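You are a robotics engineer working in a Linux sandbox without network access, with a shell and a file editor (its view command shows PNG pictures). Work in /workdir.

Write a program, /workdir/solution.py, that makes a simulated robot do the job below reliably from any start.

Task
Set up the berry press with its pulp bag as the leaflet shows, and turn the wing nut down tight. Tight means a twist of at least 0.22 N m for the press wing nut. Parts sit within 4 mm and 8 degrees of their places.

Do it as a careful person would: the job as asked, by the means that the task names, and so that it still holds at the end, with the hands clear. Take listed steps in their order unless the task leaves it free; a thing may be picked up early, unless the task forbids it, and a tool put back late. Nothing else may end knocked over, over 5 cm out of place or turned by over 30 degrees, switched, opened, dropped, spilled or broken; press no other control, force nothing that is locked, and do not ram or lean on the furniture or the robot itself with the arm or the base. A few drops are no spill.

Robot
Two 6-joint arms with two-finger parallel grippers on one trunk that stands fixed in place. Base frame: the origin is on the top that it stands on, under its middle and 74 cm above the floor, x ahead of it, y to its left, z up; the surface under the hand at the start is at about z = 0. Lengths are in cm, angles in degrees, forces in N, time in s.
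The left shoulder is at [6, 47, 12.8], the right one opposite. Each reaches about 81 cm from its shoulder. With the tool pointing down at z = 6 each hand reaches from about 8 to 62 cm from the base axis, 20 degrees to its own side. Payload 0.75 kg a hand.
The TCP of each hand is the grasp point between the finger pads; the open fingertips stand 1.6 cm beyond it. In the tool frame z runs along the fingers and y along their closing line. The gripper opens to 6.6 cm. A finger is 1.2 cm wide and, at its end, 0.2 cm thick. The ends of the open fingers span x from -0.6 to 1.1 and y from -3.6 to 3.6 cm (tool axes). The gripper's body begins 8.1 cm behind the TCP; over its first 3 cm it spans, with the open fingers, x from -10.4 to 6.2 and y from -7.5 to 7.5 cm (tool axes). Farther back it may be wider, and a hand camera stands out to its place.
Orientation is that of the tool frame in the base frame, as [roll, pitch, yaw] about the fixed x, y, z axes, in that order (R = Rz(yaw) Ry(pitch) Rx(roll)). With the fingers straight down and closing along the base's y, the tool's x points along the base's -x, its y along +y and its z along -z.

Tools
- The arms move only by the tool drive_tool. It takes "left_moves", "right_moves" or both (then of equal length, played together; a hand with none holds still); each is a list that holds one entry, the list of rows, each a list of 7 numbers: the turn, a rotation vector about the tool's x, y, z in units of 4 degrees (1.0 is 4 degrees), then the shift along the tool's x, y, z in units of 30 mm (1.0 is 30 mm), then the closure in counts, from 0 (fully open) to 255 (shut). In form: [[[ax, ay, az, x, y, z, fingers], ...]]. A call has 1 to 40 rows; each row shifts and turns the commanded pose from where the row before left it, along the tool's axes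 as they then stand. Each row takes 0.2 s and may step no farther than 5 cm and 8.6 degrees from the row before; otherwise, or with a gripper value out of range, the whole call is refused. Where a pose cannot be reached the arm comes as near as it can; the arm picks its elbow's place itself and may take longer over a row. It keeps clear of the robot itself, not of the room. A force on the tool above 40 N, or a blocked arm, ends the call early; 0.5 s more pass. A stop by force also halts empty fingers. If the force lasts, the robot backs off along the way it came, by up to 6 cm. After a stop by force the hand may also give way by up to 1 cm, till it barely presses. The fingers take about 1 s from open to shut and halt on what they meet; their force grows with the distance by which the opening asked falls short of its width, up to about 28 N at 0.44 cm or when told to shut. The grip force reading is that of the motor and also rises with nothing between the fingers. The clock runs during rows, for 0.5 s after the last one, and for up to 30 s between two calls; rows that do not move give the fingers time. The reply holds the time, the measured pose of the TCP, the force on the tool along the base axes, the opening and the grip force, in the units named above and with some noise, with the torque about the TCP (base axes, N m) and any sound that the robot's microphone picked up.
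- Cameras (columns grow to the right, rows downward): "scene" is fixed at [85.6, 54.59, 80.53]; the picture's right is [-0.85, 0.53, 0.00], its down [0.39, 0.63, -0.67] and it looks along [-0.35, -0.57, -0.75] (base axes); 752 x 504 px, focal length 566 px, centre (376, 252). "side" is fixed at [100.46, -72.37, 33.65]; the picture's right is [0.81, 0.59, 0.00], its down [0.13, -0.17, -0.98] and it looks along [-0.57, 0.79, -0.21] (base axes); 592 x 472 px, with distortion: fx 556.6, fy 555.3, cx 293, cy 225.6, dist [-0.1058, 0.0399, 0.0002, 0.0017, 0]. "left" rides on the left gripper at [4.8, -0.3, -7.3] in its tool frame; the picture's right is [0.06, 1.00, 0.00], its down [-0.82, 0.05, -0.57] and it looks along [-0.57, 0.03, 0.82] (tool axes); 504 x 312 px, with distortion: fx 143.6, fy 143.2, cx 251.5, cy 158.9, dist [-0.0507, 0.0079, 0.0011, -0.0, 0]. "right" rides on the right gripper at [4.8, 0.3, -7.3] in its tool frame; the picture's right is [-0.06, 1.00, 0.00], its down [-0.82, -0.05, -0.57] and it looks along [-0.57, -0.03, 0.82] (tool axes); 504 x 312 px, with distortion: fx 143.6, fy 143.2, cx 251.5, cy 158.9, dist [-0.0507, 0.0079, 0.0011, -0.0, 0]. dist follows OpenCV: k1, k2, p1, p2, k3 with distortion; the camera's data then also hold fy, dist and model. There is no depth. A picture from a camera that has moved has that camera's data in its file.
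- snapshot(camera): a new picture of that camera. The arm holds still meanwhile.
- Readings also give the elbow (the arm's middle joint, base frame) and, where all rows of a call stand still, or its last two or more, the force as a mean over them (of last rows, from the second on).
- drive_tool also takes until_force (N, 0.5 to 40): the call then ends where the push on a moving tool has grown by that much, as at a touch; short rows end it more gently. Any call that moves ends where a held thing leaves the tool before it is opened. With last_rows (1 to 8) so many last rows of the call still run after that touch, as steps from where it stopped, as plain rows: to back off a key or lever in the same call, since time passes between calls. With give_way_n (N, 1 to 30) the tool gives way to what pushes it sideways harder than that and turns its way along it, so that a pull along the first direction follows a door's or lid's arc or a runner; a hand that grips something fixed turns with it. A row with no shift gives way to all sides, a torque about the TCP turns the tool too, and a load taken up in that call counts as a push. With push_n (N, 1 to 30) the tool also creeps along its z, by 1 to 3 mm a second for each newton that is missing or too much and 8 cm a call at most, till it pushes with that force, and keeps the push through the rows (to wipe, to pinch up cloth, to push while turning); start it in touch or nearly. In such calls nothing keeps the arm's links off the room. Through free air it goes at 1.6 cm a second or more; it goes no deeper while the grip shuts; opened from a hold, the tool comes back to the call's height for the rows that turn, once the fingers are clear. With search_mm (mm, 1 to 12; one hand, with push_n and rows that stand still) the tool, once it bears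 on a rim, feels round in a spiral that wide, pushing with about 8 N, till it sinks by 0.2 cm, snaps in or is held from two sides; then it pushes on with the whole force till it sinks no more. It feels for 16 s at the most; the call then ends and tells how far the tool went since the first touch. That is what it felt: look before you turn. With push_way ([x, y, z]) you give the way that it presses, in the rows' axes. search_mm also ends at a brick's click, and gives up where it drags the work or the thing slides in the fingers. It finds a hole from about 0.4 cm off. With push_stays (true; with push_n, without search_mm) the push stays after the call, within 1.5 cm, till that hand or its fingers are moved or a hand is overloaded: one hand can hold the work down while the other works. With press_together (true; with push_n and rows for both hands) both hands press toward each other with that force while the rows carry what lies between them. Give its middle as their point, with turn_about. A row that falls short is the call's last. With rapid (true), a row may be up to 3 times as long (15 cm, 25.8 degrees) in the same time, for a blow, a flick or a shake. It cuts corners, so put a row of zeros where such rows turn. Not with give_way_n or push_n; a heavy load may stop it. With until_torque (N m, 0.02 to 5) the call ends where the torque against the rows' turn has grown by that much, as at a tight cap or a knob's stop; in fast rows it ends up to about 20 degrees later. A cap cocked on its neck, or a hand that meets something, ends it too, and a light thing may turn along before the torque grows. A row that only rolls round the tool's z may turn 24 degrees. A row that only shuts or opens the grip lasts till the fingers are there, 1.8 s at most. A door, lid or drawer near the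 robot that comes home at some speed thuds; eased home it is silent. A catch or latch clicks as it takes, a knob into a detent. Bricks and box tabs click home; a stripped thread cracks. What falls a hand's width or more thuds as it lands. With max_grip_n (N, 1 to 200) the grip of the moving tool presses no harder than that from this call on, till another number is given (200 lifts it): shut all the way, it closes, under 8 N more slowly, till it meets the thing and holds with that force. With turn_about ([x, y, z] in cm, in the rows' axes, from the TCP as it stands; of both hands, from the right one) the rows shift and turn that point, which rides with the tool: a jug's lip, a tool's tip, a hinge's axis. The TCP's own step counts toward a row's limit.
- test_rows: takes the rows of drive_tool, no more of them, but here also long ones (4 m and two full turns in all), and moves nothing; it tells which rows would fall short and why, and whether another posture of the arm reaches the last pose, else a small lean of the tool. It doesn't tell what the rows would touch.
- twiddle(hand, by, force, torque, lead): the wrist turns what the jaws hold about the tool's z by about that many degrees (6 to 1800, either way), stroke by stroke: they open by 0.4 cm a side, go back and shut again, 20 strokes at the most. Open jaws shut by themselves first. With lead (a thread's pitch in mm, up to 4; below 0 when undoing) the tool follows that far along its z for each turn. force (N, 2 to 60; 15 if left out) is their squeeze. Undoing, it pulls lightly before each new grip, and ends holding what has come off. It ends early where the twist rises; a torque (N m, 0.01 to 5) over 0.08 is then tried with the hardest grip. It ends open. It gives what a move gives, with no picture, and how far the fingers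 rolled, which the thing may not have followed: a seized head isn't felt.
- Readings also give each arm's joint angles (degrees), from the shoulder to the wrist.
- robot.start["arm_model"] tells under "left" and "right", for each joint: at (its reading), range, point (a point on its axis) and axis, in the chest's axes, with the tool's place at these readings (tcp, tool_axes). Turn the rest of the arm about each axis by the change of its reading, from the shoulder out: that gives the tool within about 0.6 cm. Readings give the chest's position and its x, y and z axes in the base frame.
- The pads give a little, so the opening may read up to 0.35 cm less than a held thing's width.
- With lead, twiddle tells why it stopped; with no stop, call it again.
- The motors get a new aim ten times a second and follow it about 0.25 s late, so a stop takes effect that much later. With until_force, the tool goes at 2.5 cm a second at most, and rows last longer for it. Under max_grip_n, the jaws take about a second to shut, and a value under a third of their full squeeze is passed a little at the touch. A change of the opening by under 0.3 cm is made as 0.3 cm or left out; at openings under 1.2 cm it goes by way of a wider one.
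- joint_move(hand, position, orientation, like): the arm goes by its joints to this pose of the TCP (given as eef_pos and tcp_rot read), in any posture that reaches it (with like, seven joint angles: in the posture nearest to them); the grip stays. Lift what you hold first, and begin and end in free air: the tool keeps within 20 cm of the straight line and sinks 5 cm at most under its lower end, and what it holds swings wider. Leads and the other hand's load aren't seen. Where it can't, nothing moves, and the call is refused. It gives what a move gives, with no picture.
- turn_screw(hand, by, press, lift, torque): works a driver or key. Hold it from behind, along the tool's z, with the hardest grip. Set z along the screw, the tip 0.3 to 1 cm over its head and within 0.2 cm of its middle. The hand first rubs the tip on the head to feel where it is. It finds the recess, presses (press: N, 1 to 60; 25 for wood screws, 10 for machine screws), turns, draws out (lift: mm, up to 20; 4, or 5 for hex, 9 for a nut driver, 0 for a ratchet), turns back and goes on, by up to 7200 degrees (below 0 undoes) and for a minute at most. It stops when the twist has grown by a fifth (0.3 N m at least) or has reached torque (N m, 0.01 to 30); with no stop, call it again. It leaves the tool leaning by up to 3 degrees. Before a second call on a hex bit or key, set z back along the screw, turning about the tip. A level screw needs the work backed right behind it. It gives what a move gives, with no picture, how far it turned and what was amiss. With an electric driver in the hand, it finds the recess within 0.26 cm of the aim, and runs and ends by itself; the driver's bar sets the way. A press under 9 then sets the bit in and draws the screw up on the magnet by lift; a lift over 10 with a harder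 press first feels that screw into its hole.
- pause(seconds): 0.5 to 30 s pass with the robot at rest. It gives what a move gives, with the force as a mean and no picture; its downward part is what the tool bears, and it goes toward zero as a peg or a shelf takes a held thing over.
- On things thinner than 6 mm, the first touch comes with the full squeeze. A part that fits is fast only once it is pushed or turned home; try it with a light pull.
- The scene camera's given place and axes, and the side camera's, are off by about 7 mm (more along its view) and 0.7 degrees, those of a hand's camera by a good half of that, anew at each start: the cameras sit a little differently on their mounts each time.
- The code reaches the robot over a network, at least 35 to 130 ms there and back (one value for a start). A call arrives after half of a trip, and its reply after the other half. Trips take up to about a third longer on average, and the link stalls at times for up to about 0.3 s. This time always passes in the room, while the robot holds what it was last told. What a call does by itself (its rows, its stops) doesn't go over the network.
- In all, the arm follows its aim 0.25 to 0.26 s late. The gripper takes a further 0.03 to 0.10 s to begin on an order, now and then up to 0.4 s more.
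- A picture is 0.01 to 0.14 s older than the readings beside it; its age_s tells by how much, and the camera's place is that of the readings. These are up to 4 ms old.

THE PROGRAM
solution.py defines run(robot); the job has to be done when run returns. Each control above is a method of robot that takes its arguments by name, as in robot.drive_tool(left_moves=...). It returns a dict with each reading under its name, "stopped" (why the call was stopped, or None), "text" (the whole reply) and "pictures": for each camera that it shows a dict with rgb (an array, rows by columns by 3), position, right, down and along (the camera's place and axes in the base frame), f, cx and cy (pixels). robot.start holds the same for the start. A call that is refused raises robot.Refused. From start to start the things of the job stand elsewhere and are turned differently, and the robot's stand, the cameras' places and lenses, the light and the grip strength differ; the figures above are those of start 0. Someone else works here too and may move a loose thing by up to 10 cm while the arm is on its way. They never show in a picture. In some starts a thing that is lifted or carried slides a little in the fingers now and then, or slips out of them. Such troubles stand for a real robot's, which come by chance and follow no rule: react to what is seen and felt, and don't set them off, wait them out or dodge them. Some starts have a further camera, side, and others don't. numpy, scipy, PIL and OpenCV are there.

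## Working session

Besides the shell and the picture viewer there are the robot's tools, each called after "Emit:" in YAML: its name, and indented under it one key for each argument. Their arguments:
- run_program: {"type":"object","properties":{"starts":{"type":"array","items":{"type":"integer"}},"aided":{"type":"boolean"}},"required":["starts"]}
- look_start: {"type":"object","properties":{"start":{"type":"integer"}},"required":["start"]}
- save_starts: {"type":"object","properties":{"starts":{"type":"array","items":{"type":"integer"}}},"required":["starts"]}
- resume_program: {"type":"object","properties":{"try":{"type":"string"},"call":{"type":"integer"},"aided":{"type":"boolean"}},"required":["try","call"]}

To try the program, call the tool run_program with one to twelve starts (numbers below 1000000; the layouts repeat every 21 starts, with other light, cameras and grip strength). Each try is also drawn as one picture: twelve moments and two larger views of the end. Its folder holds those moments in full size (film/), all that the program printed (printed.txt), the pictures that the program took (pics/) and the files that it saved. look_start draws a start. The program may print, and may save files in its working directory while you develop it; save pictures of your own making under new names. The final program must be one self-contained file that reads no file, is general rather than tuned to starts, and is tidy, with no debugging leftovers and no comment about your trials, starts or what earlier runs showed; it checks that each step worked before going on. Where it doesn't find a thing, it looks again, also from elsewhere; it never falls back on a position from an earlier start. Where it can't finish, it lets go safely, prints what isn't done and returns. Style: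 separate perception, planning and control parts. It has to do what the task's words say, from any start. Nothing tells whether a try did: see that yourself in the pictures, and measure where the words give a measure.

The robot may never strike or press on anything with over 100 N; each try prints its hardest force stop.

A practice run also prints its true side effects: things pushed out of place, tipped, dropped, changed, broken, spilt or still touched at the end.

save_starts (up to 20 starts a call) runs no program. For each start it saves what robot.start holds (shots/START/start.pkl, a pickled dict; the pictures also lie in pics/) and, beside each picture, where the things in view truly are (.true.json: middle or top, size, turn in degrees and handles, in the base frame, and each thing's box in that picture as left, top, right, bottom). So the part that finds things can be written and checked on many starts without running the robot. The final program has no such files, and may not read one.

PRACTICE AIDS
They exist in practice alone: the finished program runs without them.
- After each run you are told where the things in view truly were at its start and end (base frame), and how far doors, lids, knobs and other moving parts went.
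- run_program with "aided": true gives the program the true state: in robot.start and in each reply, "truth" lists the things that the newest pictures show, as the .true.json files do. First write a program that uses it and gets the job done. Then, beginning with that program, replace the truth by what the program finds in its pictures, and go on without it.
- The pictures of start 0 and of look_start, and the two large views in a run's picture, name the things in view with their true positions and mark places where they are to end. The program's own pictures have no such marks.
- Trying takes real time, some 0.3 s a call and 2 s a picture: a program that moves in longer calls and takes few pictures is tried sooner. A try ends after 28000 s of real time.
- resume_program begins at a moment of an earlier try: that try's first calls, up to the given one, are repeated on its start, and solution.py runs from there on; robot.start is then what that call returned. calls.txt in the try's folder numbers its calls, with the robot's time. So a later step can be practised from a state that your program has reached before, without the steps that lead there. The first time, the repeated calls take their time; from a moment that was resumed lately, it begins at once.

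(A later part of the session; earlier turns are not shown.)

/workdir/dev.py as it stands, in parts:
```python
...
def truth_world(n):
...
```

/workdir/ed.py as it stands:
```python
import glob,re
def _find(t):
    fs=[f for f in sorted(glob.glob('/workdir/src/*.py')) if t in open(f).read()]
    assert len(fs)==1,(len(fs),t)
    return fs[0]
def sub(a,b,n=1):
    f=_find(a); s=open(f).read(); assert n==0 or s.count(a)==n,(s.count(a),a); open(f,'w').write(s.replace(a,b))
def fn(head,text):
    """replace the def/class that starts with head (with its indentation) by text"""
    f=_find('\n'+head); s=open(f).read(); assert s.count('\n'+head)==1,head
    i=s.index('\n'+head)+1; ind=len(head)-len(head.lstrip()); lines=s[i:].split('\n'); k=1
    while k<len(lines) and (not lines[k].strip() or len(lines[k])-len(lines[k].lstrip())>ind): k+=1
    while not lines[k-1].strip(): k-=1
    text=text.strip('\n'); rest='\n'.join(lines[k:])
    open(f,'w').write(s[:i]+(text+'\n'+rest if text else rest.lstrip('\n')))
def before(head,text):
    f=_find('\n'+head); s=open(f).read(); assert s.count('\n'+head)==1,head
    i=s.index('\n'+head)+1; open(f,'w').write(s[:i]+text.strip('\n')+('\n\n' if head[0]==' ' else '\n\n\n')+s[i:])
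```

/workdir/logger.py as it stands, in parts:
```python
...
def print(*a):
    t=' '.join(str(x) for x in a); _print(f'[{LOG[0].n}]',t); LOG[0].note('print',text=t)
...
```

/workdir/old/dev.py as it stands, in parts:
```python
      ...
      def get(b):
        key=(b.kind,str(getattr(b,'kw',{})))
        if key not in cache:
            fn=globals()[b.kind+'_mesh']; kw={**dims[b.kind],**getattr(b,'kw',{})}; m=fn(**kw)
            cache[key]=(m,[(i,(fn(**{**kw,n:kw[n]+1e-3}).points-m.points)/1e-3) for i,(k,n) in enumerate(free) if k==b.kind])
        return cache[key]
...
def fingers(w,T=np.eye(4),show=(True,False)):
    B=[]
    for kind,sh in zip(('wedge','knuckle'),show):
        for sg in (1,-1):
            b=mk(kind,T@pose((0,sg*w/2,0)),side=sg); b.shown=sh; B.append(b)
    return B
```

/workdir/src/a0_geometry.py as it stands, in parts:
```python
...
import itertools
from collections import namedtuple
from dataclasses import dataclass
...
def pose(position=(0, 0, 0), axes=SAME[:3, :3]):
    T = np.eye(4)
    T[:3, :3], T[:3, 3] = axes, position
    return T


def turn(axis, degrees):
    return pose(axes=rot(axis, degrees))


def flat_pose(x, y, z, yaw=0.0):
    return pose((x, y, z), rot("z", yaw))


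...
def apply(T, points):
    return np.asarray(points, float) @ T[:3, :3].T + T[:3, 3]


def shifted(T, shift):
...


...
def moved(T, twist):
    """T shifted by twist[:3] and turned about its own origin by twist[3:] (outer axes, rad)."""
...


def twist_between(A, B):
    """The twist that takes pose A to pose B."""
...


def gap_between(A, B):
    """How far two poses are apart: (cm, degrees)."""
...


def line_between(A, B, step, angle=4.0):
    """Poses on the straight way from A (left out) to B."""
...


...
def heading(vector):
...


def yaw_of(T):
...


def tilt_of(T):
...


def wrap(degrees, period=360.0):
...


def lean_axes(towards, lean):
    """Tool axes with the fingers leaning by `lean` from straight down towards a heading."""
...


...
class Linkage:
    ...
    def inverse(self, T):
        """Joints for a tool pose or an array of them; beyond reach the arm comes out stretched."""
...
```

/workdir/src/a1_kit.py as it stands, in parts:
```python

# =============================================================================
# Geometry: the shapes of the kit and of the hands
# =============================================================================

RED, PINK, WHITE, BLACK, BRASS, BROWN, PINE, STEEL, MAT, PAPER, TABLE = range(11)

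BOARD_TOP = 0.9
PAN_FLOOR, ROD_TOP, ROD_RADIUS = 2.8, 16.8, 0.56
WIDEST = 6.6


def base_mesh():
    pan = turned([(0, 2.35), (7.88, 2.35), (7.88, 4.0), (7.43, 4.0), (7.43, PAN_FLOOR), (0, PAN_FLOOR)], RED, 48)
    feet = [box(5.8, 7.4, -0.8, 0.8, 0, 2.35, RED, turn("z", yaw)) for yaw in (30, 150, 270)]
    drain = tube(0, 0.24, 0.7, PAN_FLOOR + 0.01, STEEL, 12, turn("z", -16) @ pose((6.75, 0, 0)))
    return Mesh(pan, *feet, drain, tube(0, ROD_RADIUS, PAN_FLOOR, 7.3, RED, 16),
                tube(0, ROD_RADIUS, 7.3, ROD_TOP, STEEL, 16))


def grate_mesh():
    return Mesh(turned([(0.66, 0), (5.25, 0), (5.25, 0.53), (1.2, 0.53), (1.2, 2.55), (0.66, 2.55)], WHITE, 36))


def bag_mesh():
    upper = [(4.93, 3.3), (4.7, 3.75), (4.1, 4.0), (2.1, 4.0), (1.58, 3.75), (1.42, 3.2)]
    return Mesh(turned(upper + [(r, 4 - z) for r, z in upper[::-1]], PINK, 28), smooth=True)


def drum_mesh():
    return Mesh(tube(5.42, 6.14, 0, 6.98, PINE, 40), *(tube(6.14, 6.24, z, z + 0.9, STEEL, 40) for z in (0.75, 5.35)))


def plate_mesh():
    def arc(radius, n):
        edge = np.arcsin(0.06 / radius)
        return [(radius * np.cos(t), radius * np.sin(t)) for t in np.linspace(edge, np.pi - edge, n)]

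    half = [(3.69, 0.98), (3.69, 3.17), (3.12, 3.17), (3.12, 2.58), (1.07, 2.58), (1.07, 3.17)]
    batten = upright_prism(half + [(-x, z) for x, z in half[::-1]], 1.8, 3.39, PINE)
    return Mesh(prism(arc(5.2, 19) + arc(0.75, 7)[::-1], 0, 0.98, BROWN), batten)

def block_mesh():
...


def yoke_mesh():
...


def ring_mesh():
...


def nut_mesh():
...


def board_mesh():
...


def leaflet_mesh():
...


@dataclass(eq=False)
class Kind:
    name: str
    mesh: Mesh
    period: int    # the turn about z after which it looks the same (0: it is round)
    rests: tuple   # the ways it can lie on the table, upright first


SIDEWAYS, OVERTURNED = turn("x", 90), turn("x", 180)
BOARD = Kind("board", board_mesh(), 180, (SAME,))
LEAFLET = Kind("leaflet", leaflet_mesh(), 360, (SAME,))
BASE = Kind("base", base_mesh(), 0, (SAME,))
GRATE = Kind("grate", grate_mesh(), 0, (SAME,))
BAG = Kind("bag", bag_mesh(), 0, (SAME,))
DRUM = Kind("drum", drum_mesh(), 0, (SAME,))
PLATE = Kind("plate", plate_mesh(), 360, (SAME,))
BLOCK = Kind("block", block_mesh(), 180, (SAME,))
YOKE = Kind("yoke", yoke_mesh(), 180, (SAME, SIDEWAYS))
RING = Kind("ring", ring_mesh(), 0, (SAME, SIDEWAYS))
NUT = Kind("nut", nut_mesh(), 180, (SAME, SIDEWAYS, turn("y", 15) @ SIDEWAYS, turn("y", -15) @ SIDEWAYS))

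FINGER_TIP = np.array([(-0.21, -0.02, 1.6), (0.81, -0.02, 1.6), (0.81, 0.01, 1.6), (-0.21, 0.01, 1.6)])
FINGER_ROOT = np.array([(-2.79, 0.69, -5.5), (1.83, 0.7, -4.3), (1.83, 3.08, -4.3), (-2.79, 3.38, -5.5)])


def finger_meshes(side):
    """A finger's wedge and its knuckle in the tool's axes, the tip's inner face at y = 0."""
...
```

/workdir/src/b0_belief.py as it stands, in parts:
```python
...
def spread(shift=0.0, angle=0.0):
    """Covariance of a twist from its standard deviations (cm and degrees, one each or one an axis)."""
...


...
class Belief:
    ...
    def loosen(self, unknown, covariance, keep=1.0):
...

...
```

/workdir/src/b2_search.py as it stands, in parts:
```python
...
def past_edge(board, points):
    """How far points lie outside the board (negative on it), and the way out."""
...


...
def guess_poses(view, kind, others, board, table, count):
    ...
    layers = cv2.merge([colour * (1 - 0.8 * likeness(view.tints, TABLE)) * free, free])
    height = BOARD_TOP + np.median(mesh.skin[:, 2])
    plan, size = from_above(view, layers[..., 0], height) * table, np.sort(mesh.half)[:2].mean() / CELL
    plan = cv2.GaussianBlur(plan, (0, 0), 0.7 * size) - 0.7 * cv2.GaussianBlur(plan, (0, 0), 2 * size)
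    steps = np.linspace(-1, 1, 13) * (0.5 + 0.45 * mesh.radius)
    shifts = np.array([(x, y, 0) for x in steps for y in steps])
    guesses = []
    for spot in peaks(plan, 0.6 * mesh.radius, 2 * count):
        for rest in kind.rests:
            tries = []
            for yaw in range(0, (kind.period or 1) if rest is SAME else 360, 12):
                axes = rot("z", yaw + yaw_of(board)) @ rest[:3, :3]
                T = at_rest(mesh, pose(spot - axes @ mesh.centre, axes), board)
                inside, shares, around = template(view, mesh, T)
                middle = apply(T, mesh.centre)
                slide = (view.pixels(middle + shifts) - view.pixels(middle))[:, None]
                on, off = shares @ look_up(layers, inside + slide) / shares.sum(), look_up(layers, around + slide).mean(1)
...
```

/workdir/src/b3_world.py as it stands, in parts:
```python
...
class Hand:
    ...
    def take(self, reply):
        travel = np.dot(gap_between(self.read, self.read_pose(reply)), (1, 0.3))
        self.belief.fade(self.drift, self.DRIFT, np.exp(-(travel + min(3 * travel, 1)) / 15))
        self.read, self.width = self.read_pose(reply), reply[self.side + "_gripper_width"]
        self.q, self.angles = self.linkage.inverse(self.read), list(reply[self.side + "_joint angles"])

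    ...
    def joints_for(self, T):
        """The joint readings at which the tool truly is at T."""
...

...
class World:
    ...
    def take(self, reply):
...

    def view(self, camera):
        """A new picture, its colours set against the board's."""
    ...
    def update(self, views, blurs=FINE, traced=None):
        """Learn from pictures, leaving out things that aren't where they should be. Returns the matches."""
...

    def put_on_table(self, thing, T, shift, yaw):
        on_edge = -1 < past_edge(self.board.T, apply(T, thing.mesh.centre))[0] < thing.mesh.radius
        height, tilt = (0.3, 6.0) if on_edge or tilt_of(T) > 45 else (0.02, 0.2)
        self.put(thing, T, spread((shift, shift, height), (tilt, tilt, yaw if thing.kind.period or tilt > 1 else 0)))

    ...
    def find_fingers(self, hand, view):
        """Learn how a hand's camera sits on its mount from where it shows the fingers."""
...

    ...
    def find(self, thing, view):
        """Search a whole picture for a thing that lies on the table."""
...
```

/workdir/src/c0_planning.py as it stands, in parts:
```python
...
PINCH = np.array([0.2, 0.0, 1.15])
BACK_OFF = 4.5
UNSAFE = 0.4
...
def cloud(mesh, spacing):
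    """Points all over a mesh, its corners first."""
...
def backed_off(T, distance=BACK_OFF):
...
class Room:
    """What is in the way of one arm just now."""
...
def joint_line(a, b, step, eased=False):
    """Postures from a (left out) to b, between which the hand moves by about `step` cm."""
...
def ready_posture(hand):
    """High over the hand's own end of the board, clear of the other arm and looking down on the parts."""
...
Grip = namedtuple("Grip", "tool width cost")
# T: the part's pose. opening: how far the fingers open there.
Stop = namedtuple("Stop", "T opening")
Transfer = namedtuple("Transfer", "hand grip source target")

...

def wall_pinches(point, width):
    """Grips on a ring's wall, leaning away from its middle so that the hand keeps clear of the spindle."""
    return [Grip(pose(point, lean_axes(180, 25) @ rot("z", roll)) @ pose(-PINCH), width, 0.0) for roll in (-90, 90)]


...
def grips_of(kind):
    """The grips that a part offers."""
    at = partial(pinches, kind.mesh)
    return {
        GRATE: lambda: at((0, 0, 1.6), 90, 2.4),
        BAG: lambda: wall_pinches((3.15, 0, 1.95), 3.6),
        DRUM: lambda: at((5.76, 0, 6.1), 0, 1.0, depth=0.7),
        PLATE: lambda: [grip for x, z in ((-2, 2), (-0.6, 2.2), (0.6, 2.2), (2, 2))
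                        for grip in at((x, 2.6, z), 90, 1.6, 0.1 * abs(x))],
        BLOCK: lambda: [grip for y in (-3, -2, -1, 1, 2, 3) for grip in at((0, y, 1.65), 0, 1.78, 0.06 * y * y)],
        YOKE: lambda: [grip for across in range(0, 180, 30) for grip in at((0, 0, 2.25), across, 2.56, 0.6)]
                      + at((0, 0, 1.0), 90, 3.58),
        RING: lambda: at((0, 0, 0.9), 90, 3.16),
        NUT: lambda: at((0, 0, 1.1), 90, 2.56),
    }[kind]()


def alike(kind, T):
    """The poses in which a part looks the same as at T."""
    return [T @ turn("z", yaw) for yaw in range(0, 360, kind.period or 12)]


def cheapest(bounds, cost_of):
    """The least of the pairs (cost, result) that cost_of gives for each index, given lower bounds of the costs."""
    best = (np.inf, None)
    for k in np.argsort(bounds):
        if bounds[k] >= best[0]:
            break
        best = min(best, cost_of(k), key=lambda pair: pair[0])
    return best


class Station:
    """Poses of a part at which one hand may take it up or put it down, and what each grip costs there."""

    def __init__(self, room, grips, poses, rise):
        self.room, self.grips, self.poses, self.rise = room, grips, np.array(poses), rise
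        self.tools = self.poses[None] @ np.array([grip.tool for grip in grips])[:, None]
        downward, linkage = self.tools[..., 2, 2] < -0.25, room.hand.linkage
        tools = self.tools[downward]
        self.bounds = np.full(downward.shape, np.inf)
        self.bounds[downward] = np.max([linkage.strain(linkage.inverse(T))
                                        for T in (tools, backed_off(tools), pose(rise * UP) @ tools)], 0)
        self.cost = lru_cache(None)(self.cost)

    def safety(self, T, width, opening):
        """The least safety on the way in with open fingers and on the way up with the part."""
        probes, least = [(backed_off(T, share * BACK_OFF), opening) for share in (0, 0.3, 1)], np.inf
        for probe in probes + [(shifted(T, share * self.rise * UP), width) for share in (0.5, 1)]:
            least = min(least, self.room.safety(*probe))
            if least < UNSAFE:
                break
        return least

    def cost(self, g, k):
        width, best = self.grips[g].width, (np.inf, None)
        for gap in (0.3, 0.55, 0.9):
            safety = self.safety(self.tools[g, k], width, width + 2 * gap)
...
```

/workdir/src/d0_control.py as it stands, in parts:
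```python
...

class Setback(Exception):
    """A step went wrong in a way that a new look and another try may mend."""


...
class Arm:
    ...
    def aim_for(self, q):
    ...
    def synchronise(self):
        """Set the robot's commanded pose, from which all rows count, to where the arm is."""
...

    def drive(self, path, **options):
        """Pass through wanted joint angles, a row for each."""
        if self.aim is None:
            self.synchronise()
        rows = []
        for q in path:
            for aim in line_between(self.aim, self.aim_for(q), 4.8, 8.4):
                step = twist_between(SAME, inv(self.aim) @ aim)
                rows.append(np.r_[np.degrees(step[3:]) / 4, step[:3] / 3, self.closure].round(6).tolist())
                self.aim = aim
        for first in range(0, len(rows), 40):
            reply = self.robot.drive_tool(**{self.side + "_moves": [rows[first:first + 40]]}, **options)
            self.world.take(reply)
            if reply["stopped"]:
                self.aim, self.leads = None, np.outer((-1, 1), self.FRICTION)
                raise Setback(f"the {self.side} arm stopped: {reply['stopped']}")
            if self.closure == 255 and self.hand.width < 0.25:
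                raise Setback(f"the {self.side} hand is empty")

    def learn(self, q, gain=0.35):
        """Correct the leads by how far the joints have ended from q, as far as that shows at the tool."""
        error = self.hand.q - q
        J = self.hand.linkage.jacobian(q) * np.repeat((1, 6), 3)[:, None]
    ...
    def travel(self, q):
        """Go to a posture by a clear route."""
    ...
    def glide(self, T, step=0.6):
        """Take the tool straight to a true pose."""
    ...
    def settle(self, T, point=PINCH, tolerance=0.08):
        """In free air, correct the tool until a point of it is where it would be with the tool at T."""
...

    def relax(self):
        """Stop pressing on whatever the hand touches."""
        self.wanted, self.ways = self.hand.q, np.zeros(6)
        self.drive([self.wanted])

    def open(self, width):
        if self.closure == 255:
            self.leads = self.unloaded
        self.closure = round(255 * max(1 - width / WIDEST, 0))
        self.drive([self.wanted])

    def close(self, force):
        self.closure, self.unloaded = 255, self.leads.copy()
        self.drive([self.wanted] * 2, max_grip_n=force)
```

View /workdir/tmp/a.png

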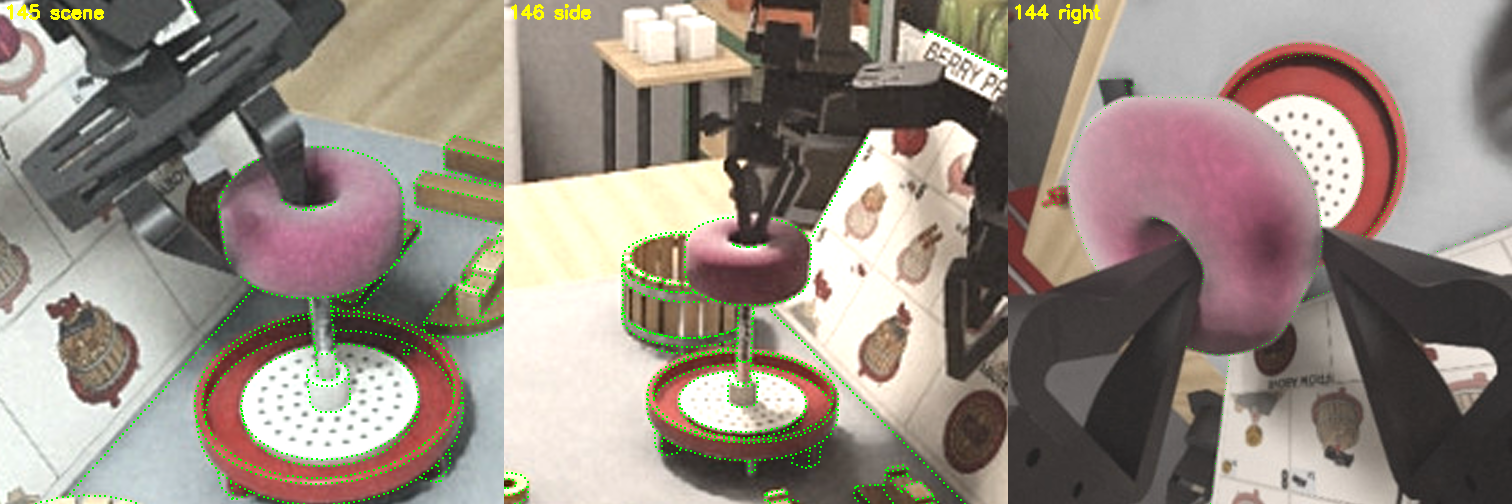

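```bash
cd /workdir && export OMP_NUM_THREADS=1 OPENBLAS_NUM_THREADS=1 && cp -r src old/src_v1 && python - <<'EOF'
from ed import *
s=open('src/a1_kit.py').read()
i,j=s.index('@dataclass'),s.index('FINGER_TIP =')
s=s[:i]+'''@dataclass(eq=False)
class Kind:
    name: str
    mesh: Mesh
    period: int           # the turn about z after which it looks the same (0: it is round)
    seats: tuple = ()     # where the leaflet puts it, in the axes of the press's base
    tumbles: tuple = ()   # the ways it can lie on the table other than upright
    squeeze: float = 200  # the greatest grip force that it may get


SIDEWAYS, OVERTURNED = turn("x", 90), turn("x", 180)
BOARD = Kind("board", board_mesh(), 180)
LEAFLET = Kind("leaflet", leaflet_mesh(), 360)
BASE = Kind("base", base_mesh(), 0)
GRATE = Kind("grate", grate_mesh(), 0, (flat_pose(0, 0, PAN_FLOOR),))
BAG = Kind("bag", bag_mesh(), 0, (flat_pose(0, 0, 3.4),), squeeze=12)
DRUM = Kind("drum", drum_mesh(), 0, (flat_pose(0, 0, PAN_FLOOR),))
PLATE = Kind("plate", plate_mesh(), 360, (flat_pose(0, 0, 7.4), flat_pose(0, 0, 7.4, 180)))
BLOCK = Kind("block", block_mesh(), 180, (flat_pose(-2.1, 0, 10), flat_pose(2.1, 0, 10)))
YOKE = Kind("yoke", yoke_mesh(), 180, (flat_pose(0, 0, 11.4),), (SIDEWAYS,))
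RING = Kind("ring", ring_mesh(), 0, (flat_pose(0, 0, 13.9),), (SIDEWAYS,))
NUT = Kind("nut", nut_mesh(), 180, tuple(flat_pose(0, 0, THREAD_TOP, yaw) for yaw in range(0, 180, 12)),
           (SIDEWAYS, turn("y", 15) @ SIDEWAYS, turn("y", -15) @ SIDEWAYS))
STEPS = (GRATE, BAG, DRUM, PLATE, BLOCK, YOKE, RING, NUT)

'''+s[j:]
s=s.replace('WIDEST = 6.6','THREAD_TOP, NUT_HOME, PITCH = 16.0, 14.9, 0.175\nWIDEST = 6.6')
open('src/a1_kit.py','w').write(s)
sub('for rest in kind.rests:','for rest in (SAME,) + kind.tumbles:')
s=open('src/c0_planning.py').read()
s=s[:s.index('def alike(')]+'''def alike(kind, T):
    """The poses in which a part looks the same as at T."""
    return [T @ turn("z", yaw) for yaw in range(0, 360, kind.period or 12)]


def poise(kind):
    """How a part is held over its seat. The bag is tipped towards the hand to leave the inner finger room."""
    return pose((0, 0, 0.7), rot("y", 9)) if kind is BAG else SAME


def rise_from(world, kind, T):
    """How far a part at T has to go straight up to be free."""
    x, y, z = apply(inv(world.base.T), T[:3, 3])
    if np.hypot(x, y) < (5 if kind is DRUM else 1.5) and kind not in (PLATE, BLOCK):
        return max(ROD_TOP - z, 0) + 1.5
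    return 4.5 if z > PAN_FLOOR else 3.5


def free_spots(room, mesh, count=10):
    """Points on the board, well apart, with room for a part."""
    cells = TABLE_GRID[::3, ::3].reshape(-1, 3) + BOARD_TOP * UP
    cells = cells[(past_edge(room.board, cells)[0] < -mesh.half.max() - 1) & (cells[:, 0] > room.board[0, 3] - 12)]
    gaps, spots = np.minimum(room.gaps(cells + UP), room.gaps(cells + 3 * UP)), []
    while len(spots) < count and gaps.max() > mesh.half.max() + 1.5:
        spots.append(cells[gaps.argmax()])
        gaps[np.linalg.norm(cells - spots[-1], axis=1) < 11] = 0
    return spots


class TransferPlanner:
    """Finds the next leg of a part's cheapest way to a seat: straight there, or by a place on the board.

    A table holds what each hand and grip costs at each place. It starts with the joints' strain alone, and
    the room for the hand is worked out only for entries that lie on the best way so far.
    """

    REGRASP = 1.5

    def __init__(self, world, thing, seats, whim=0.0):
        kind, held = thing.kind, thing.holder in world.hands.values()
        rooms = {hand: Room(world, hand, thing) for hand in world.hands.values()}
        self.thing, self.seats, self.openings = thing, len(seats), {}
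        self.rows = [(room, grip) for room in rooms.values() for grip in grips_of(kind)]
        if held:
            self.rows.append((rooms[thing.holder], Grip(inv(thing.place.T), thing.holder.width, 0.0)))
        parks = [flat_pose(*spot, yaw) @ pose(-kind.mesh.centre * (1, 1, 0))
                 for spot in free_spots(self.rows[0][0], kind.mesh) for yaw in range(0, kind.period or 1, 20)]
        places = [thing.T] + [world.base.T @ seat for seat in seats] + parks
        self.rises = np.array([rise_from(world, kind, T) for T in places])
        self.poses = np.array([alike(kind, T) for T in places])
        self.poses[1:1 + self.seats] = self.poses[1:1 + self.seats] @ poise(kind)
        self.costs = np.array([self.strains(*row) for row in self.rows])
        self.costs += whim * np.random.default_rng(round(100 * whim)).random(self.costs.shape)
        if held:
            self.costs[:, 0] = np.inf
            self.costs[-1, 0, 0], self.openings[len(self.rows) - 1, 0, 0] = 0.0, None

    def strains(self, room, grip):
        tools, linkage = self.poses @ grip.tool, room.hand.linkage
        downward = tools[..., 2, 2] < -0.25
        costs, tools = np.full(downward.shape, np.inf), tools[downward]
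        raised = tools.copy()
        raised[:, 2, 3] += self.rises[np.nonzero(downward)[0]]
        costs[downward] = linkage.strain(linkage.inverse(np.array([tools, raised, backed_off(tools)]))).max(0)
        return costs + grip.cost / 2

    def examine(self, row, place, twin):
        """Add to an entry what the lack of room costs there, at the best opening of the fingers."""
        room, grip = self.rows[row]
        T, best, safety = self.poses[place, twin] @ grip.tool, (np.inf, None), np.inf
        lifts = [(shifted(T, share * self.rises[place] * UP), grip.width) for share in (0.5, 1)]
        for gap in (0.3, 0.55, 0.9):
            opening = min(grip.width + 2 * gap, WIDEST)
            for probe in [(backed_off(T, share * BACK_OFF), opening) for share in (0, 0.3, 1)] + lifts:
                safety = min(safety, room.safety(*probe)) if safety >= UNSAFE else 0.0
            cost, lifts = 2 * max(1 - safety / 5, 0) ** 2 + 2 * (0.9 - gap) ** 2, []
            if safety < UNSAFE or cost > best[0]:
                break
            best = cost, opening
        self.costs[row, place, twin] += best[0]
        self.openings[row, place, twin] = best[1]

    def solve(self):
        """The first leg of the cheapest way and that way's cost, or None."""
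        costs, goals = self.costs.min(2), slice(1, 1 + self.seats)
        while True:
            firsts = costs[:, :1] + costs
            seconds = costs + costs[:, goals].min(1, keepdims=True, initial=50.0) + self.REGRASP
            seconds[:, 0], seconds[:, goals] = np.inf, 0.0
            totals = firsts.min(0) + seconds.min(0)
            place = totals.argmin()
            if totals[place] == np.inf:
                return None
            first, second = firsts[:, place].argmin(), seconds[:, place].argmin()
            way = [(first, 0), (first, place)]
            if place > self.seats > 0 and totals[place] < 50:
                way += [(second, place), (second, 1 + costs[second, goals].argmin())]
            way = [(*entry, self.costs[entry].argmin()) for entry in way]
            doubtful = [entry for entry in way if entry not in self.openings]
            if not doubtful:
                room, grip = self.rows[first]
                return Transfer(totals[place], self.thing, room.hand, grip, self.openings[way[0]],
                                self.poses[way[0][1:]], self.poses[way[1][1:]], place <= self.seats)
            entry = min(doubtful, key=lambda entry: entry[1] or self.seats + 0.5)
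            self.examine(*entry)
            costs[entry[:2]] = self.costs[entry[:2]].min()


def way_in(room, mesh, T):
    """The pose close to T, shifted and turned on the level, in which a part has most room."""
    points = cloud(mesh, 0.4)
    points = points[room.gaps(apply(T, points)) < 0.45]
    if not len(points):
        return T
    draws = np.vstack([np.zeros(6), np.random.default_rng(0).normal(0, (1, 1, 0, 0, 0, 1), (250, 6))])
    poses = [moved(T, draw * (0.15, 0.15, 0, 0, 0, 0.04)) for draw in draws]
    gaps = room.gaps(np.vstack([apply(P, points) for P in poses])).reshape(len(poses), -1)
    return poses[np.argmin((np.maximum(0.15 - gaps.min(1), 0) / 0.04) ** 2 + (draws ** 2).sum(1))]


class Fork:
    """The open fingers astride the nut's hub, as nearly upright as the arm reaches; rolling the hand turns the nut."""

    OPENING, HEIGHT, LIFT = 4.2, 2.2, 3.2
    FIRST_ROLL, LAST_ROLL, SLACK = -75, 160, 55

    def __init__(self, world):
        self.nut = world.all(NUT)[0]
        options = []
        for self.hand, self.lean in itertools.product(world.hands.values(), range(0, 37, 2)):
            strain = self.hand.linkage.strain(self.hand.joints_for(self.tool(0, self.LIFT)))
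            options.append((strain + (self.lean / 30) ** 2, self.hand, self.lean))
        _, self.hand, self.lean = min(options, key=lambda option: option[0])

    def towards(self):
        return heading(self.nut.T[:3, 3] - self.hand.linkage.shoulder)

    def tool(self, roll, lift=0.0):
        axes = lean_axes(self.towards(), self.lean) @ rot("z", roll)
        return pose(self.nut.T[:3, 3] + (self.HEIGHT + lift) * UP, axes) @ pose((-PINCH[0], 0, 0))

    def entry(self):
        """The earliest roll at which the fingers pass between the wings."""
        return (self.towards() - yaw_of(self.nut.T) - self.FIRST_ROLL) % 180 + self.FIRST_ROLL
'''
s=s.replace('''# T: the part's pose. opening: how far the fingers open there.
Stop = namedtuple("Stop", "T opening")
Transfer = namedtuple("Transfer", "hand grip source target")''','''# opening: how far the fingers open to take the part. source, target: its poses. seats: whether the target is a seat.
Transfer = namedtuple("Transfer", "cost thing hand grip opening source target seats")''')
open('src/c0_planning.py','w').write(s)
fn('def wall_pinches(','''
def wall_pinches(point, lean, cost):
    """Grips on the bag's wall, leaning away from its middle so that the hand keeps clear of the spindle."""
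    return [Grip(pose(point, lean_axes(180, lean) @ rot("z", roll)) @ pose(-PINCH), 4.25, cost) for roll in (-90, 90)]
''')
sub('wall_pinches((3.15, 0, 1.95), 3.6)','wall_pinches((3.15, 0, 1.95), 25, 0.0) + wall_pinches((3.35, 0, 2.5), 29, 4.0)')

fn('    def drive(','''
    def drive(self, path, **options):
        """Pass through wanted joint angles, a row for each."""
        if self.aim is None:
            self.synchronise()
        rows = []
        for q in path:
            for aim in line_between(self.aim, self.aim_for(q), 4.8, 8.4):
                step = twist_between(SAME, inv(self.aim) @ aim)
                rows.append(np.r_[np.degrees(step[3:]) / 4, step[:3] / 3, self.closure].round(6).tolist())
                self.aim = aim
        for first in range(0, len(rows), 40):
            reply = self.robot.drive_tool(**{self.side + "_moves": [rows[first:first + 40]]}, **options)
            self.world.take(reply)
            if reply["stopped"]:
                self.aim, self.leads = None, np.outer((-1, 1), self.FRICTION)
            if "left the tool" in str(reply["stopped"]) or self.closure == SHUT and self.hand.width < 0.25:
                self.world.lose(self.hand)
                raise Setback(f"the {self.side} hand is empty")
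            if reply["stopped"]:
                raise Setback(f"the {self.side} arm met something")
''')
sub('class Setback(','SHUT = 255\n\n\nclass Setback(')
fn('    def open(','''
    def descend(self, T):
        """Lower the tool onto a pose, keeping it on its line, until it is there or something holds it up."""
        start = wanted = height = self.hand.tool()[2, 3] - T[2, 3]
        stalls = 0
        while height > 0.12 and stalls < 2:
            wanted = max(wanted - (0.25 if min(start - height, height) < 1.0 else 0.7), height - 0.7)
            self.learn(self.hand.joints_for(shifted(T, height * UP)))
            self.glide(shifted(T, wanted * UP), 0.4)
            before, height = height, self.hand.tool()[2, 3] - T[2, 3]
            stalls = stalls + 1 if before - height < 0.05 and height - wanted > 0.4 else 0
        return height

    def open(self, width):
        loaded, self.closure = self.closure == SHUT, round(SHUT * max(1 - width / WIDEST, 0))
        self.drive([self.wanted])
        if loaded:
            self.leads = self.unloaded
''')
sub('self.unloaded = 255,','self.unloaded = SHUT,')
sub('''        self.q, self.angles =''','''        self.twist = -np.dot(reply[self.side + "_moment"], self.read[:3, 2])
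        self.q, self.angles =''')
before('    def put_on_table(','''
    def held_by(self, hand):
        return next((thing for thing in self.things if thing.holder is hand), None)

    def lose(self, hand):
        """Whatever a hand held has to be searched for; its place tells where it was last."""
        thing = self.held_by(hand)
        if thing:
            self.put(thing, thing.T, spread())
            thing.known = False
''')
open('src/e0_task.py','w').write('''

# =============================================================================
# Task: the leaflet's steps
# =============================================================================

NUDGES = [np.zeros(3)] * 2 + [rot("z", 137 * k)[:, 0] * (0.12 + 0.02 * k) for k in range(9)]


def misfit(kind, T, seat):
    """How far a part at T is from a seat: on the level and in height (cm), tilted and turned (degrees)."""
    off = inv(seat) @ T
    shift = apply(off, kind.mesh.centre) - kind.mesh.centre
    spin = wrap(yaw_of(off), kind.period) if kind.period else 0.0
    return np.abs([np.hypot(*shift[:2]), shift[2], tilt_of(off), spin])


class Job:
    def __init__(self, robot):
        self.world = World(robot)
        self.arms = {hand: Arm(robot, self.world, side) for side, hand in self.world.hands.items()}
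        self.tight = False

    def calibrate(self):
        world = self.world
        for hand, arm in self.arms.items():
            arm.drive(joint_line(hand.q, ready_posture(hand), 2.2, eased=True))
            world.find_fingers(hand, world.view(arm.side))
            for width in (1.5, 4.0, WIDEST):
                arm.open(width)
                world.match([world.view(arm.side)], [hand], MEDIUM)

    def look(self, arm, blurs=FINE):
        return self.world.look(arm.side, *self.world.stands, blurs=blurs)

    def survey(self):
        """Check that the loose things are where they were, and search for those that aren't."""
        world = self.world
        views = [world.view(camera) for camera in (*world.stands, *world.hands)]
        for thing, match in world.update(views, MEDIUM).items():
            thing.known = match >= SEEN - 0.1 or thing.holder is not None or not thing.kind.seats
        for thing in world.things:
            if not thing.known:
                world.find(thing, views)

    def seat_of(self, thing):
        """The seat in which a part sits, or None."""
        T = inv(self.world.base.T) @ thing.T
        if thing.kind is NUT:
            seats = [flat_pose(0, 0, np.clip(T[2, 3], NUT_HOME, THREAD_TOP), yaw_of(T))]
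        else:
            seats = thing.kind.seats
        fitting = [seat for seat in seats if (misfit(thing.kind, T, seat) < (0.36, 0.27, 4, 5)).all()]
        return fitting[0] if thing.known and fitting else None

    def free_seats(self, kind):
        taken = [id(self.seat_of(thing)) for thing in self.world.all(kind) if thing.holder not in self.arms]
        return [seat for seat in kind.seats if id(seat) not in taken]

    def pick(self, transfer):
        """Take a part up, and measure how it sits in the fingers."""
        world, thing, hand, arm = self.world, transfer.thing, transfer.hand, self.arms[transfer.hand]
        thing.place.T = thing.place.T @ inv(thing.T) @ transfer.source

        def grasp(back):
            return backed_off(thing.T @ transfer.grip.tool, back)

        arm.open(transfer.opening)
        arm.travel(hand.joints_for(grasp(BACK_OFF)))
        if self.look(arm, MEDIUM).get(thing, 0) < SEEN - 0.05:
            thing.known = False
            raise Setback(f"the {thing.kind.name} isn't where it was")
        arm.glide(grasp(2.0))
        arm.settle(grasp(2.0), tolerance=0.15)
        world.look(arm.side)
        arm.glide(grasp(0.0), 0.4)
        arm.settle(grasp(0.0), tolerance=0.1)
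        arm.close(thing.kind.squeeze)
        if abs(hand.width - transfer.grip.width) > 0.5:
            raise Setback(f"the fingers closed badly on the {thing.kind.name}")
        world.put(thing, inv(hand.tool()) @ thing.T, spread(0.2, 3), hand)
        world.look(arm.side, blurs=MEDIUM)
        self.lift(arm, thing)

    def lift(self, arm, thing):
        arm.glide(shifted(arm.hand.tool(), rise_from(self.world, thing.kind, thing.T) * UP))
        self.measure_hold(arm, thing)

    def measure_hold(self, arm, thing):
        self.world.belief.loosen(thing.place, spread(0.25, 5))
        self.look(arm, COARSE)

    def place(self, transfer):
        """Carry a held part to its target and let go of it there; plan anew where it has slid in the fingers."""
        world, thing, hand, arm = self.world, transfer.thing, transfer.hand, self.arms[transfer.hand]
        for _ in range(4):
            support = world.base if transfer.seats else world.board
            target, rise = inv(support.T) @ transfer.target, rise_from(world, thing.kind, transfer.target)
            if not self.has_slid(transfer):
                arm.travel(hand.joints_for(shifted(transfer.target, rise * UP) @ inv(thing.place.T)))
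                self.measure_hold(arm, thing)
            if not self.has_slid(transfer):
                self.lower(arm, thing, support, target, rise)
                return self.release(arm, thing, support, target @ inv(poise(thing.kind) if transfer.seats else SAME))
            transfer = self.plan([thing], self.free_seats(thing.kind))
        raise Setback(f"the {thing.kind.name} keeps sliding in the fingers")

    @staticmethod
    def has_slid(transfer):
        slide = transfer.thing.place.T @ transfer.grip.tool
        return np.greater(gap_between(pose(PINCH), slide @ pose(PINCH)), (0.4, 9)).any()

    def lower(self, arm, thing, support, target, rise):
        """Lower a held part to a pose in its support's axes. Where it catches, lift it a little, look and aim anew."""
        world, hand, start = self.world, arm.hand, rise - 1.0
        arm.settle(shifted(support.T @ target, (start + 0.3) * UP) @ inv(thing.place.T), thing.place.T[:3, 3], 0.12)
        self.look(arm)
        for nudge in NUDGES:
            goal, grip, ahead = support.T @ target, inv(thing.place.T), max(start - 0.9, 0.2) * UP
            entry = shifted(way_in(Room(world, hand, thing), thing.mesh, shifted(goal, ahead)), nudge - ahead)
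            arm.glide(shifted(entry, start * UP) @ grip)
            arm.settle(shifted(entry, start * UP) @ grip, thing.place.T[:3, 3], 0.05)
            if arm.descend(entry @ grip) < 0.25:
                arm.glide(shifted(goal, 0.05 * UP) @ grip)
                arm.settle(shifted(goal, 0.05 * UP) @ grip, thing.place.T[:3, 3], 0.07)
            world.belief.loosen(thing.place, spread(0.15, 3))
            world.jostle()
            self.look(arm, MEDIUM)
            if (misfit(thing.kind, thing.T, support.T @ target) < (0.25, 0.22, 3.5, 3)).all():
                return
            start = min(max(thing.T[2, 3] - (support.T @ target)[2, 3], 0) + 0.5, rise)
        raise Setback(f"the {thing.kind.name} doesn't go down")

    def release(self, arm, thing, support, rest):
        world = self.world
        arm.open(arm.hand.width + 0.7)
        world.put(thing, rest, spread(0.2, 3), support) if support is world.base else \\
            world.put_on_table(thing, support.T @ rest, 0.3, 4)
        world.jostle()
        arm.back_away()
        self.look(arm, MEDIUM)

    def plan(self, things, seats, whim=0.0):
        transfers = [TransferPlanner(self.world, thing, seats, whim).solve() for thing in things if thing.known]
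        if not any(transfers):
            raise Setback(f"the {things[0].kind.name} is out of " + ("reach" if transfers else "sight"))
        return min(filter(None, transfers), key=lambda transfer: transfer.cost)

    def stroke(self, arm, fork, idle):
        """Turn the nut until the hand's roll runs out or the nut is tight. Returns the twist reached."""
        world, hand, nut, roll = self.world, arm.hand, fork.nut, fork.entry()
        arm.drive(joint_line(arm.wanted, hand.joints_for(fork.tool(roll, fork.LIFT)), 2.0, eased=True))
        arm.settle(fork.tool(roll, fork.LIFT), tolerance=0.2)
        arm.glide(fork.tool(roll))
        arm.settle(fork.tool(roll), tolerance=0.15)
        gap = (inv(world.base.T) @ nut.T)[2, 3] - NUT_HOME
        twists = [0.0, 0.0]
        while roll < fork.LAST_ROLL and np.mean(twists[-2:]) < FIRM and np.sum(np.greater(twists, SNUG)) < 8:
            step = 2 if twists[-1] > 0.12 else 6 if gap < 0.22 else 28
            arm.learn(arm.wanted + (hand.q - arm.wanted) * np.eye(6)[5], 0.2)
            rolls = np.linspace(roll, min(roll + step, fork.LAST_ROLL), 3 + step // 12)[1:]
            arm.drive([hand.joints_for(fork.tool(roll)) for roll in rolls])
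            roll = rolls[-1]
            idle.append(hand.twist)
            twists.append(hand.twist - np.median(idle))
        arm.glide(fork.tool(roll - 15))
        arm.glide(fork.tool(roll - 15, fork.LIFT))
        turned_by = max(roll - fork.SLACK - fork.entry(), 0)
        nut.place.T = nut.place.T @ flat_pose(0, 0, -PITCH * turned_by / 360, -turned_by)
        world.belief.loosen(nut.place, spread(0.05, (1, 1, 12)))
        world.jostle()
        self.look(arm, MEDIUM)
        return np.sort(twists)[-2:].mean()

    def tighten(self):
        fork, idle = Fork(self.world), []
        arm = self.arms[fork.hand]
        arm.open(fork.OPENING)
        arm.travel(fork.hand.joints_for(fork.tool(fork.entry(), fork.LIFT)))
        self.look(arm, MEDIUM)
        for _ in range(20):
            if self.stroke(arm, fork, idle) > SNUG:
                self.tight = True
                return

    def recover(self):
        """After a setback: put down what is held and bring both hands back."""
        for hand, arm in self.arms.items():
            thing = self.world.held_by(hand)
            if thing:
                with suppress(Setback):
                    self.lift(arm, thing)
                    self.place(self.plan([thing], []))
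            elif not arm.is_ready():
                with suppress(Setback):
                    arm.open(hand.width + 0.7 * (arm.closure == SHUT))
                    arm.back_away()

    def withdraw(self):
        for hand, arm in self.arms.items():
            if not arm.is_ready():
                arm.travel(ready_posture(hand))
                arm.open(WIDEST)

    def undone(self):
        return [thing for kind in STEPS for thing in self.world.all(kind) if self.seat_of(thing) is None]

    def work(self):
        """Follow the leaflet, always taking up the first step that isn't done."""
        tries = Counter()
        while not self.tight:
            loose = self.undone()
            kind = loose[0].kind if loose else None
            tries[kind] += 1
            if tries[kind] > 8:
                return
            try:
                if loose:
                    things = [thing for thing in loose if thing.kind is kind]
                    transfer = self.plan(things, self.free_seats(kind), 0.2 * max(tries[kind] - 3, 0))
                    self.pick(transfer)
                    self.place(transfer)
                else:
                    self.tighten()
            except Setback as setback:
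                print("Setback:", setback)
                self.recover()
            self.withdraw()
            self.survey()
''')
sub('NUDGES = [','SNUG, FIRM = 0.3, 0.42\nNUDGES = [')
sub('from collections import namedtuple','from collections import Counter, namedtuple\nfrom contextlib import suppress')
before('    def relax(','''
    def back_away(self):
        self.glide(shifted(backed_off(self.hand.tool(), BACK_OFF / 2), BACK_OFF / 2 * UP))

    def is_ready(self):
        return np.abs(self.hand.q - ready_posture(self.hand)).max() < 4
''')
before('    def put_on_table(','''
    def jostle(self):
        """Allow for the press and the parts on it having been pushed a little."""
        self.belief.loosen(self.base.place, spread((0.15, 0.15, 0), (0, 0, 0.3)))
        for thing in self.things:
            if thing.holder is self.base:
                self.belief.loosen(thing.place, spread((0.06, 0.06, 0.01), (0.1, 0.1, 1.0 * bool(thing.kind.period))))
''')
EOF
cat > t6.py <<'EOF'
from dev import *
def desc(tr):
    T=tr.target@tr.grip.tool; return f'{tr.thing.kind.name[:3]} {tr.cost:.1f}{tr.hand.side[0]} {(180-tilt_of(T))*(1 if T[2,0]<.01 else -1):.0f}'+('' if tr.seats else f' park {np.round(tr.target[:2,3]).astype(int)}')+' | '
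for n in eval(sys.argv[1]):
    w=truth_world(n)[0]; job=Job(w.robot); job.world=w; s=''; t0=time.time()
    for kind in STEPS:
        for k in range(5):
            loose=[t for t in job.undone() if t.kind is kind]
            if not loose: break
            try: tr=job.plan(loose,job.free_seats(kind))
            except Setback: s+=f'{kind.name} NONE | '; loose[0].place.T=w.base.T@job.free_seats(kind)[0]; continue
            s+=desc(tr); tr.thing.place.T=tr.target@inv(poise(kind) if tr.seats else SAME)
    print(n,f'{time.time()-t0:.0f}s',s,flush=True)
EOF
python t6.py "[0,1,6,8]" & python t6.py "[9,12,14,20]" > /tmp/o.txt; wait; cat /tmp/o.txt
```

```text
0 15s gra 0.7r 45 | bag 1.3r 34 | dru 1.0r 45 | pla 1.7l -18 | pla 3.4l 18 | blo 1.5l -27 | blo 2.3l -27 | yok 1.3r 45 | rin 0.3l 27 | nut 0.2l 27 | 
1 23s gra 7.5r 36 park [ 66 -14] | gra 4.2r 45 | bag 1.5r 34 | dru 1.7r 45 | pla 2.4l 45 | pla 2.7l 45 | blo 51.6l 0 park [47 24] | blo 51.6l 0 park [47 24] | blo 51.6l 0 park [47 24] | blo 51.6l 0 park [47 24] | blo 51.6l 0 park [47 24] | yok 1.9l 45 | rin 0.9l 36 | nut 0.6l 36 | 
6 37s gra 0.7r 54 | bag 1.3r 34 | dru 1.0r 45 | pla 2.2l 45 | pla 2.4l 45 | blo 2.1l 36 | blo 51.6l 0 park [40 25] | blo 51.6l 0 park [40 25] | blo 51.6l 0 park [40 25] | blo 51.6l 0 park [40 25] | yok 2.2l 45 | rin 0.9l 36 | nut NONE | 
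8 25s gra 0.6r 54 | bag 1.3r 34 | dru 1.0r 45 | pla 1.7l -18 | plate NONE | blo 1.5l -27 | blo 51.6l 0 park [46 18] | blo 51.6l 0 park [46 18] | blo 51.6l 0 park [46 18] | blo 51.6l 0 park [46 18] | yok 1.7l 27 | rin 0.5r 45 | nut 0.4l 27 | 
9 14s gra 1.6r 45 | bag 1.3r 34 | dru 1.2r 36 | pla 1.7l -18 | pla 3.4l 18 | blo 1.4l 27 | blo 2.1l 36 | yok 1.0l 27 | rin 0.2l 27 | nut NONE | 
12 49s gra 1.3r 45 | bag 1.3r 34 | dru 1.2r 45 | pla 1.8l -18 | pla 3.8l 27 | blo 1.6l 27 | blo 51.8l -18 park [42 24] | blo 51.6l 0 park [42 24] | blo 51.6l 0 park [42 24] | blo 51.6l 0 park [42 24] | yok 3.6r 54 park [ 58 -20] | yok 0.6r 27 | rin 0.7l 36 | nut 0.6l 27 | 
14 84s gra 0.8r 54 | bag 1.3r 34 | dru 1.2r 36 | pla 2.4l 45 | pla 2.4l 45 | blo 51.6l 9 park [54 16] | blo 51.6l 9 park [54 16] | blo 51.6l 9 park [54 16] | blo 51.6l 9 park [54 16] | blo 51.6l 9 park [54 16] | yok 2.0l 45 | rin 0.3r 27 | nut 0.5l 36 | 
20 52s gra 0.7r 54 | bag 1.3r 34 | dru 1.2r 36 | pla 2.4l 45 | pla 2.4l 45 | blo 2.4l 36 | blo 51.8l 0 park [36 26] | blo 51.8l 0 park [36 26] | blo 51.8l 0 park [36 26] | blo 51.8l 0 park [36 26] | yok 1.9l 36 | rin 0.9l 36 | nut 1.2l 36 | 
```

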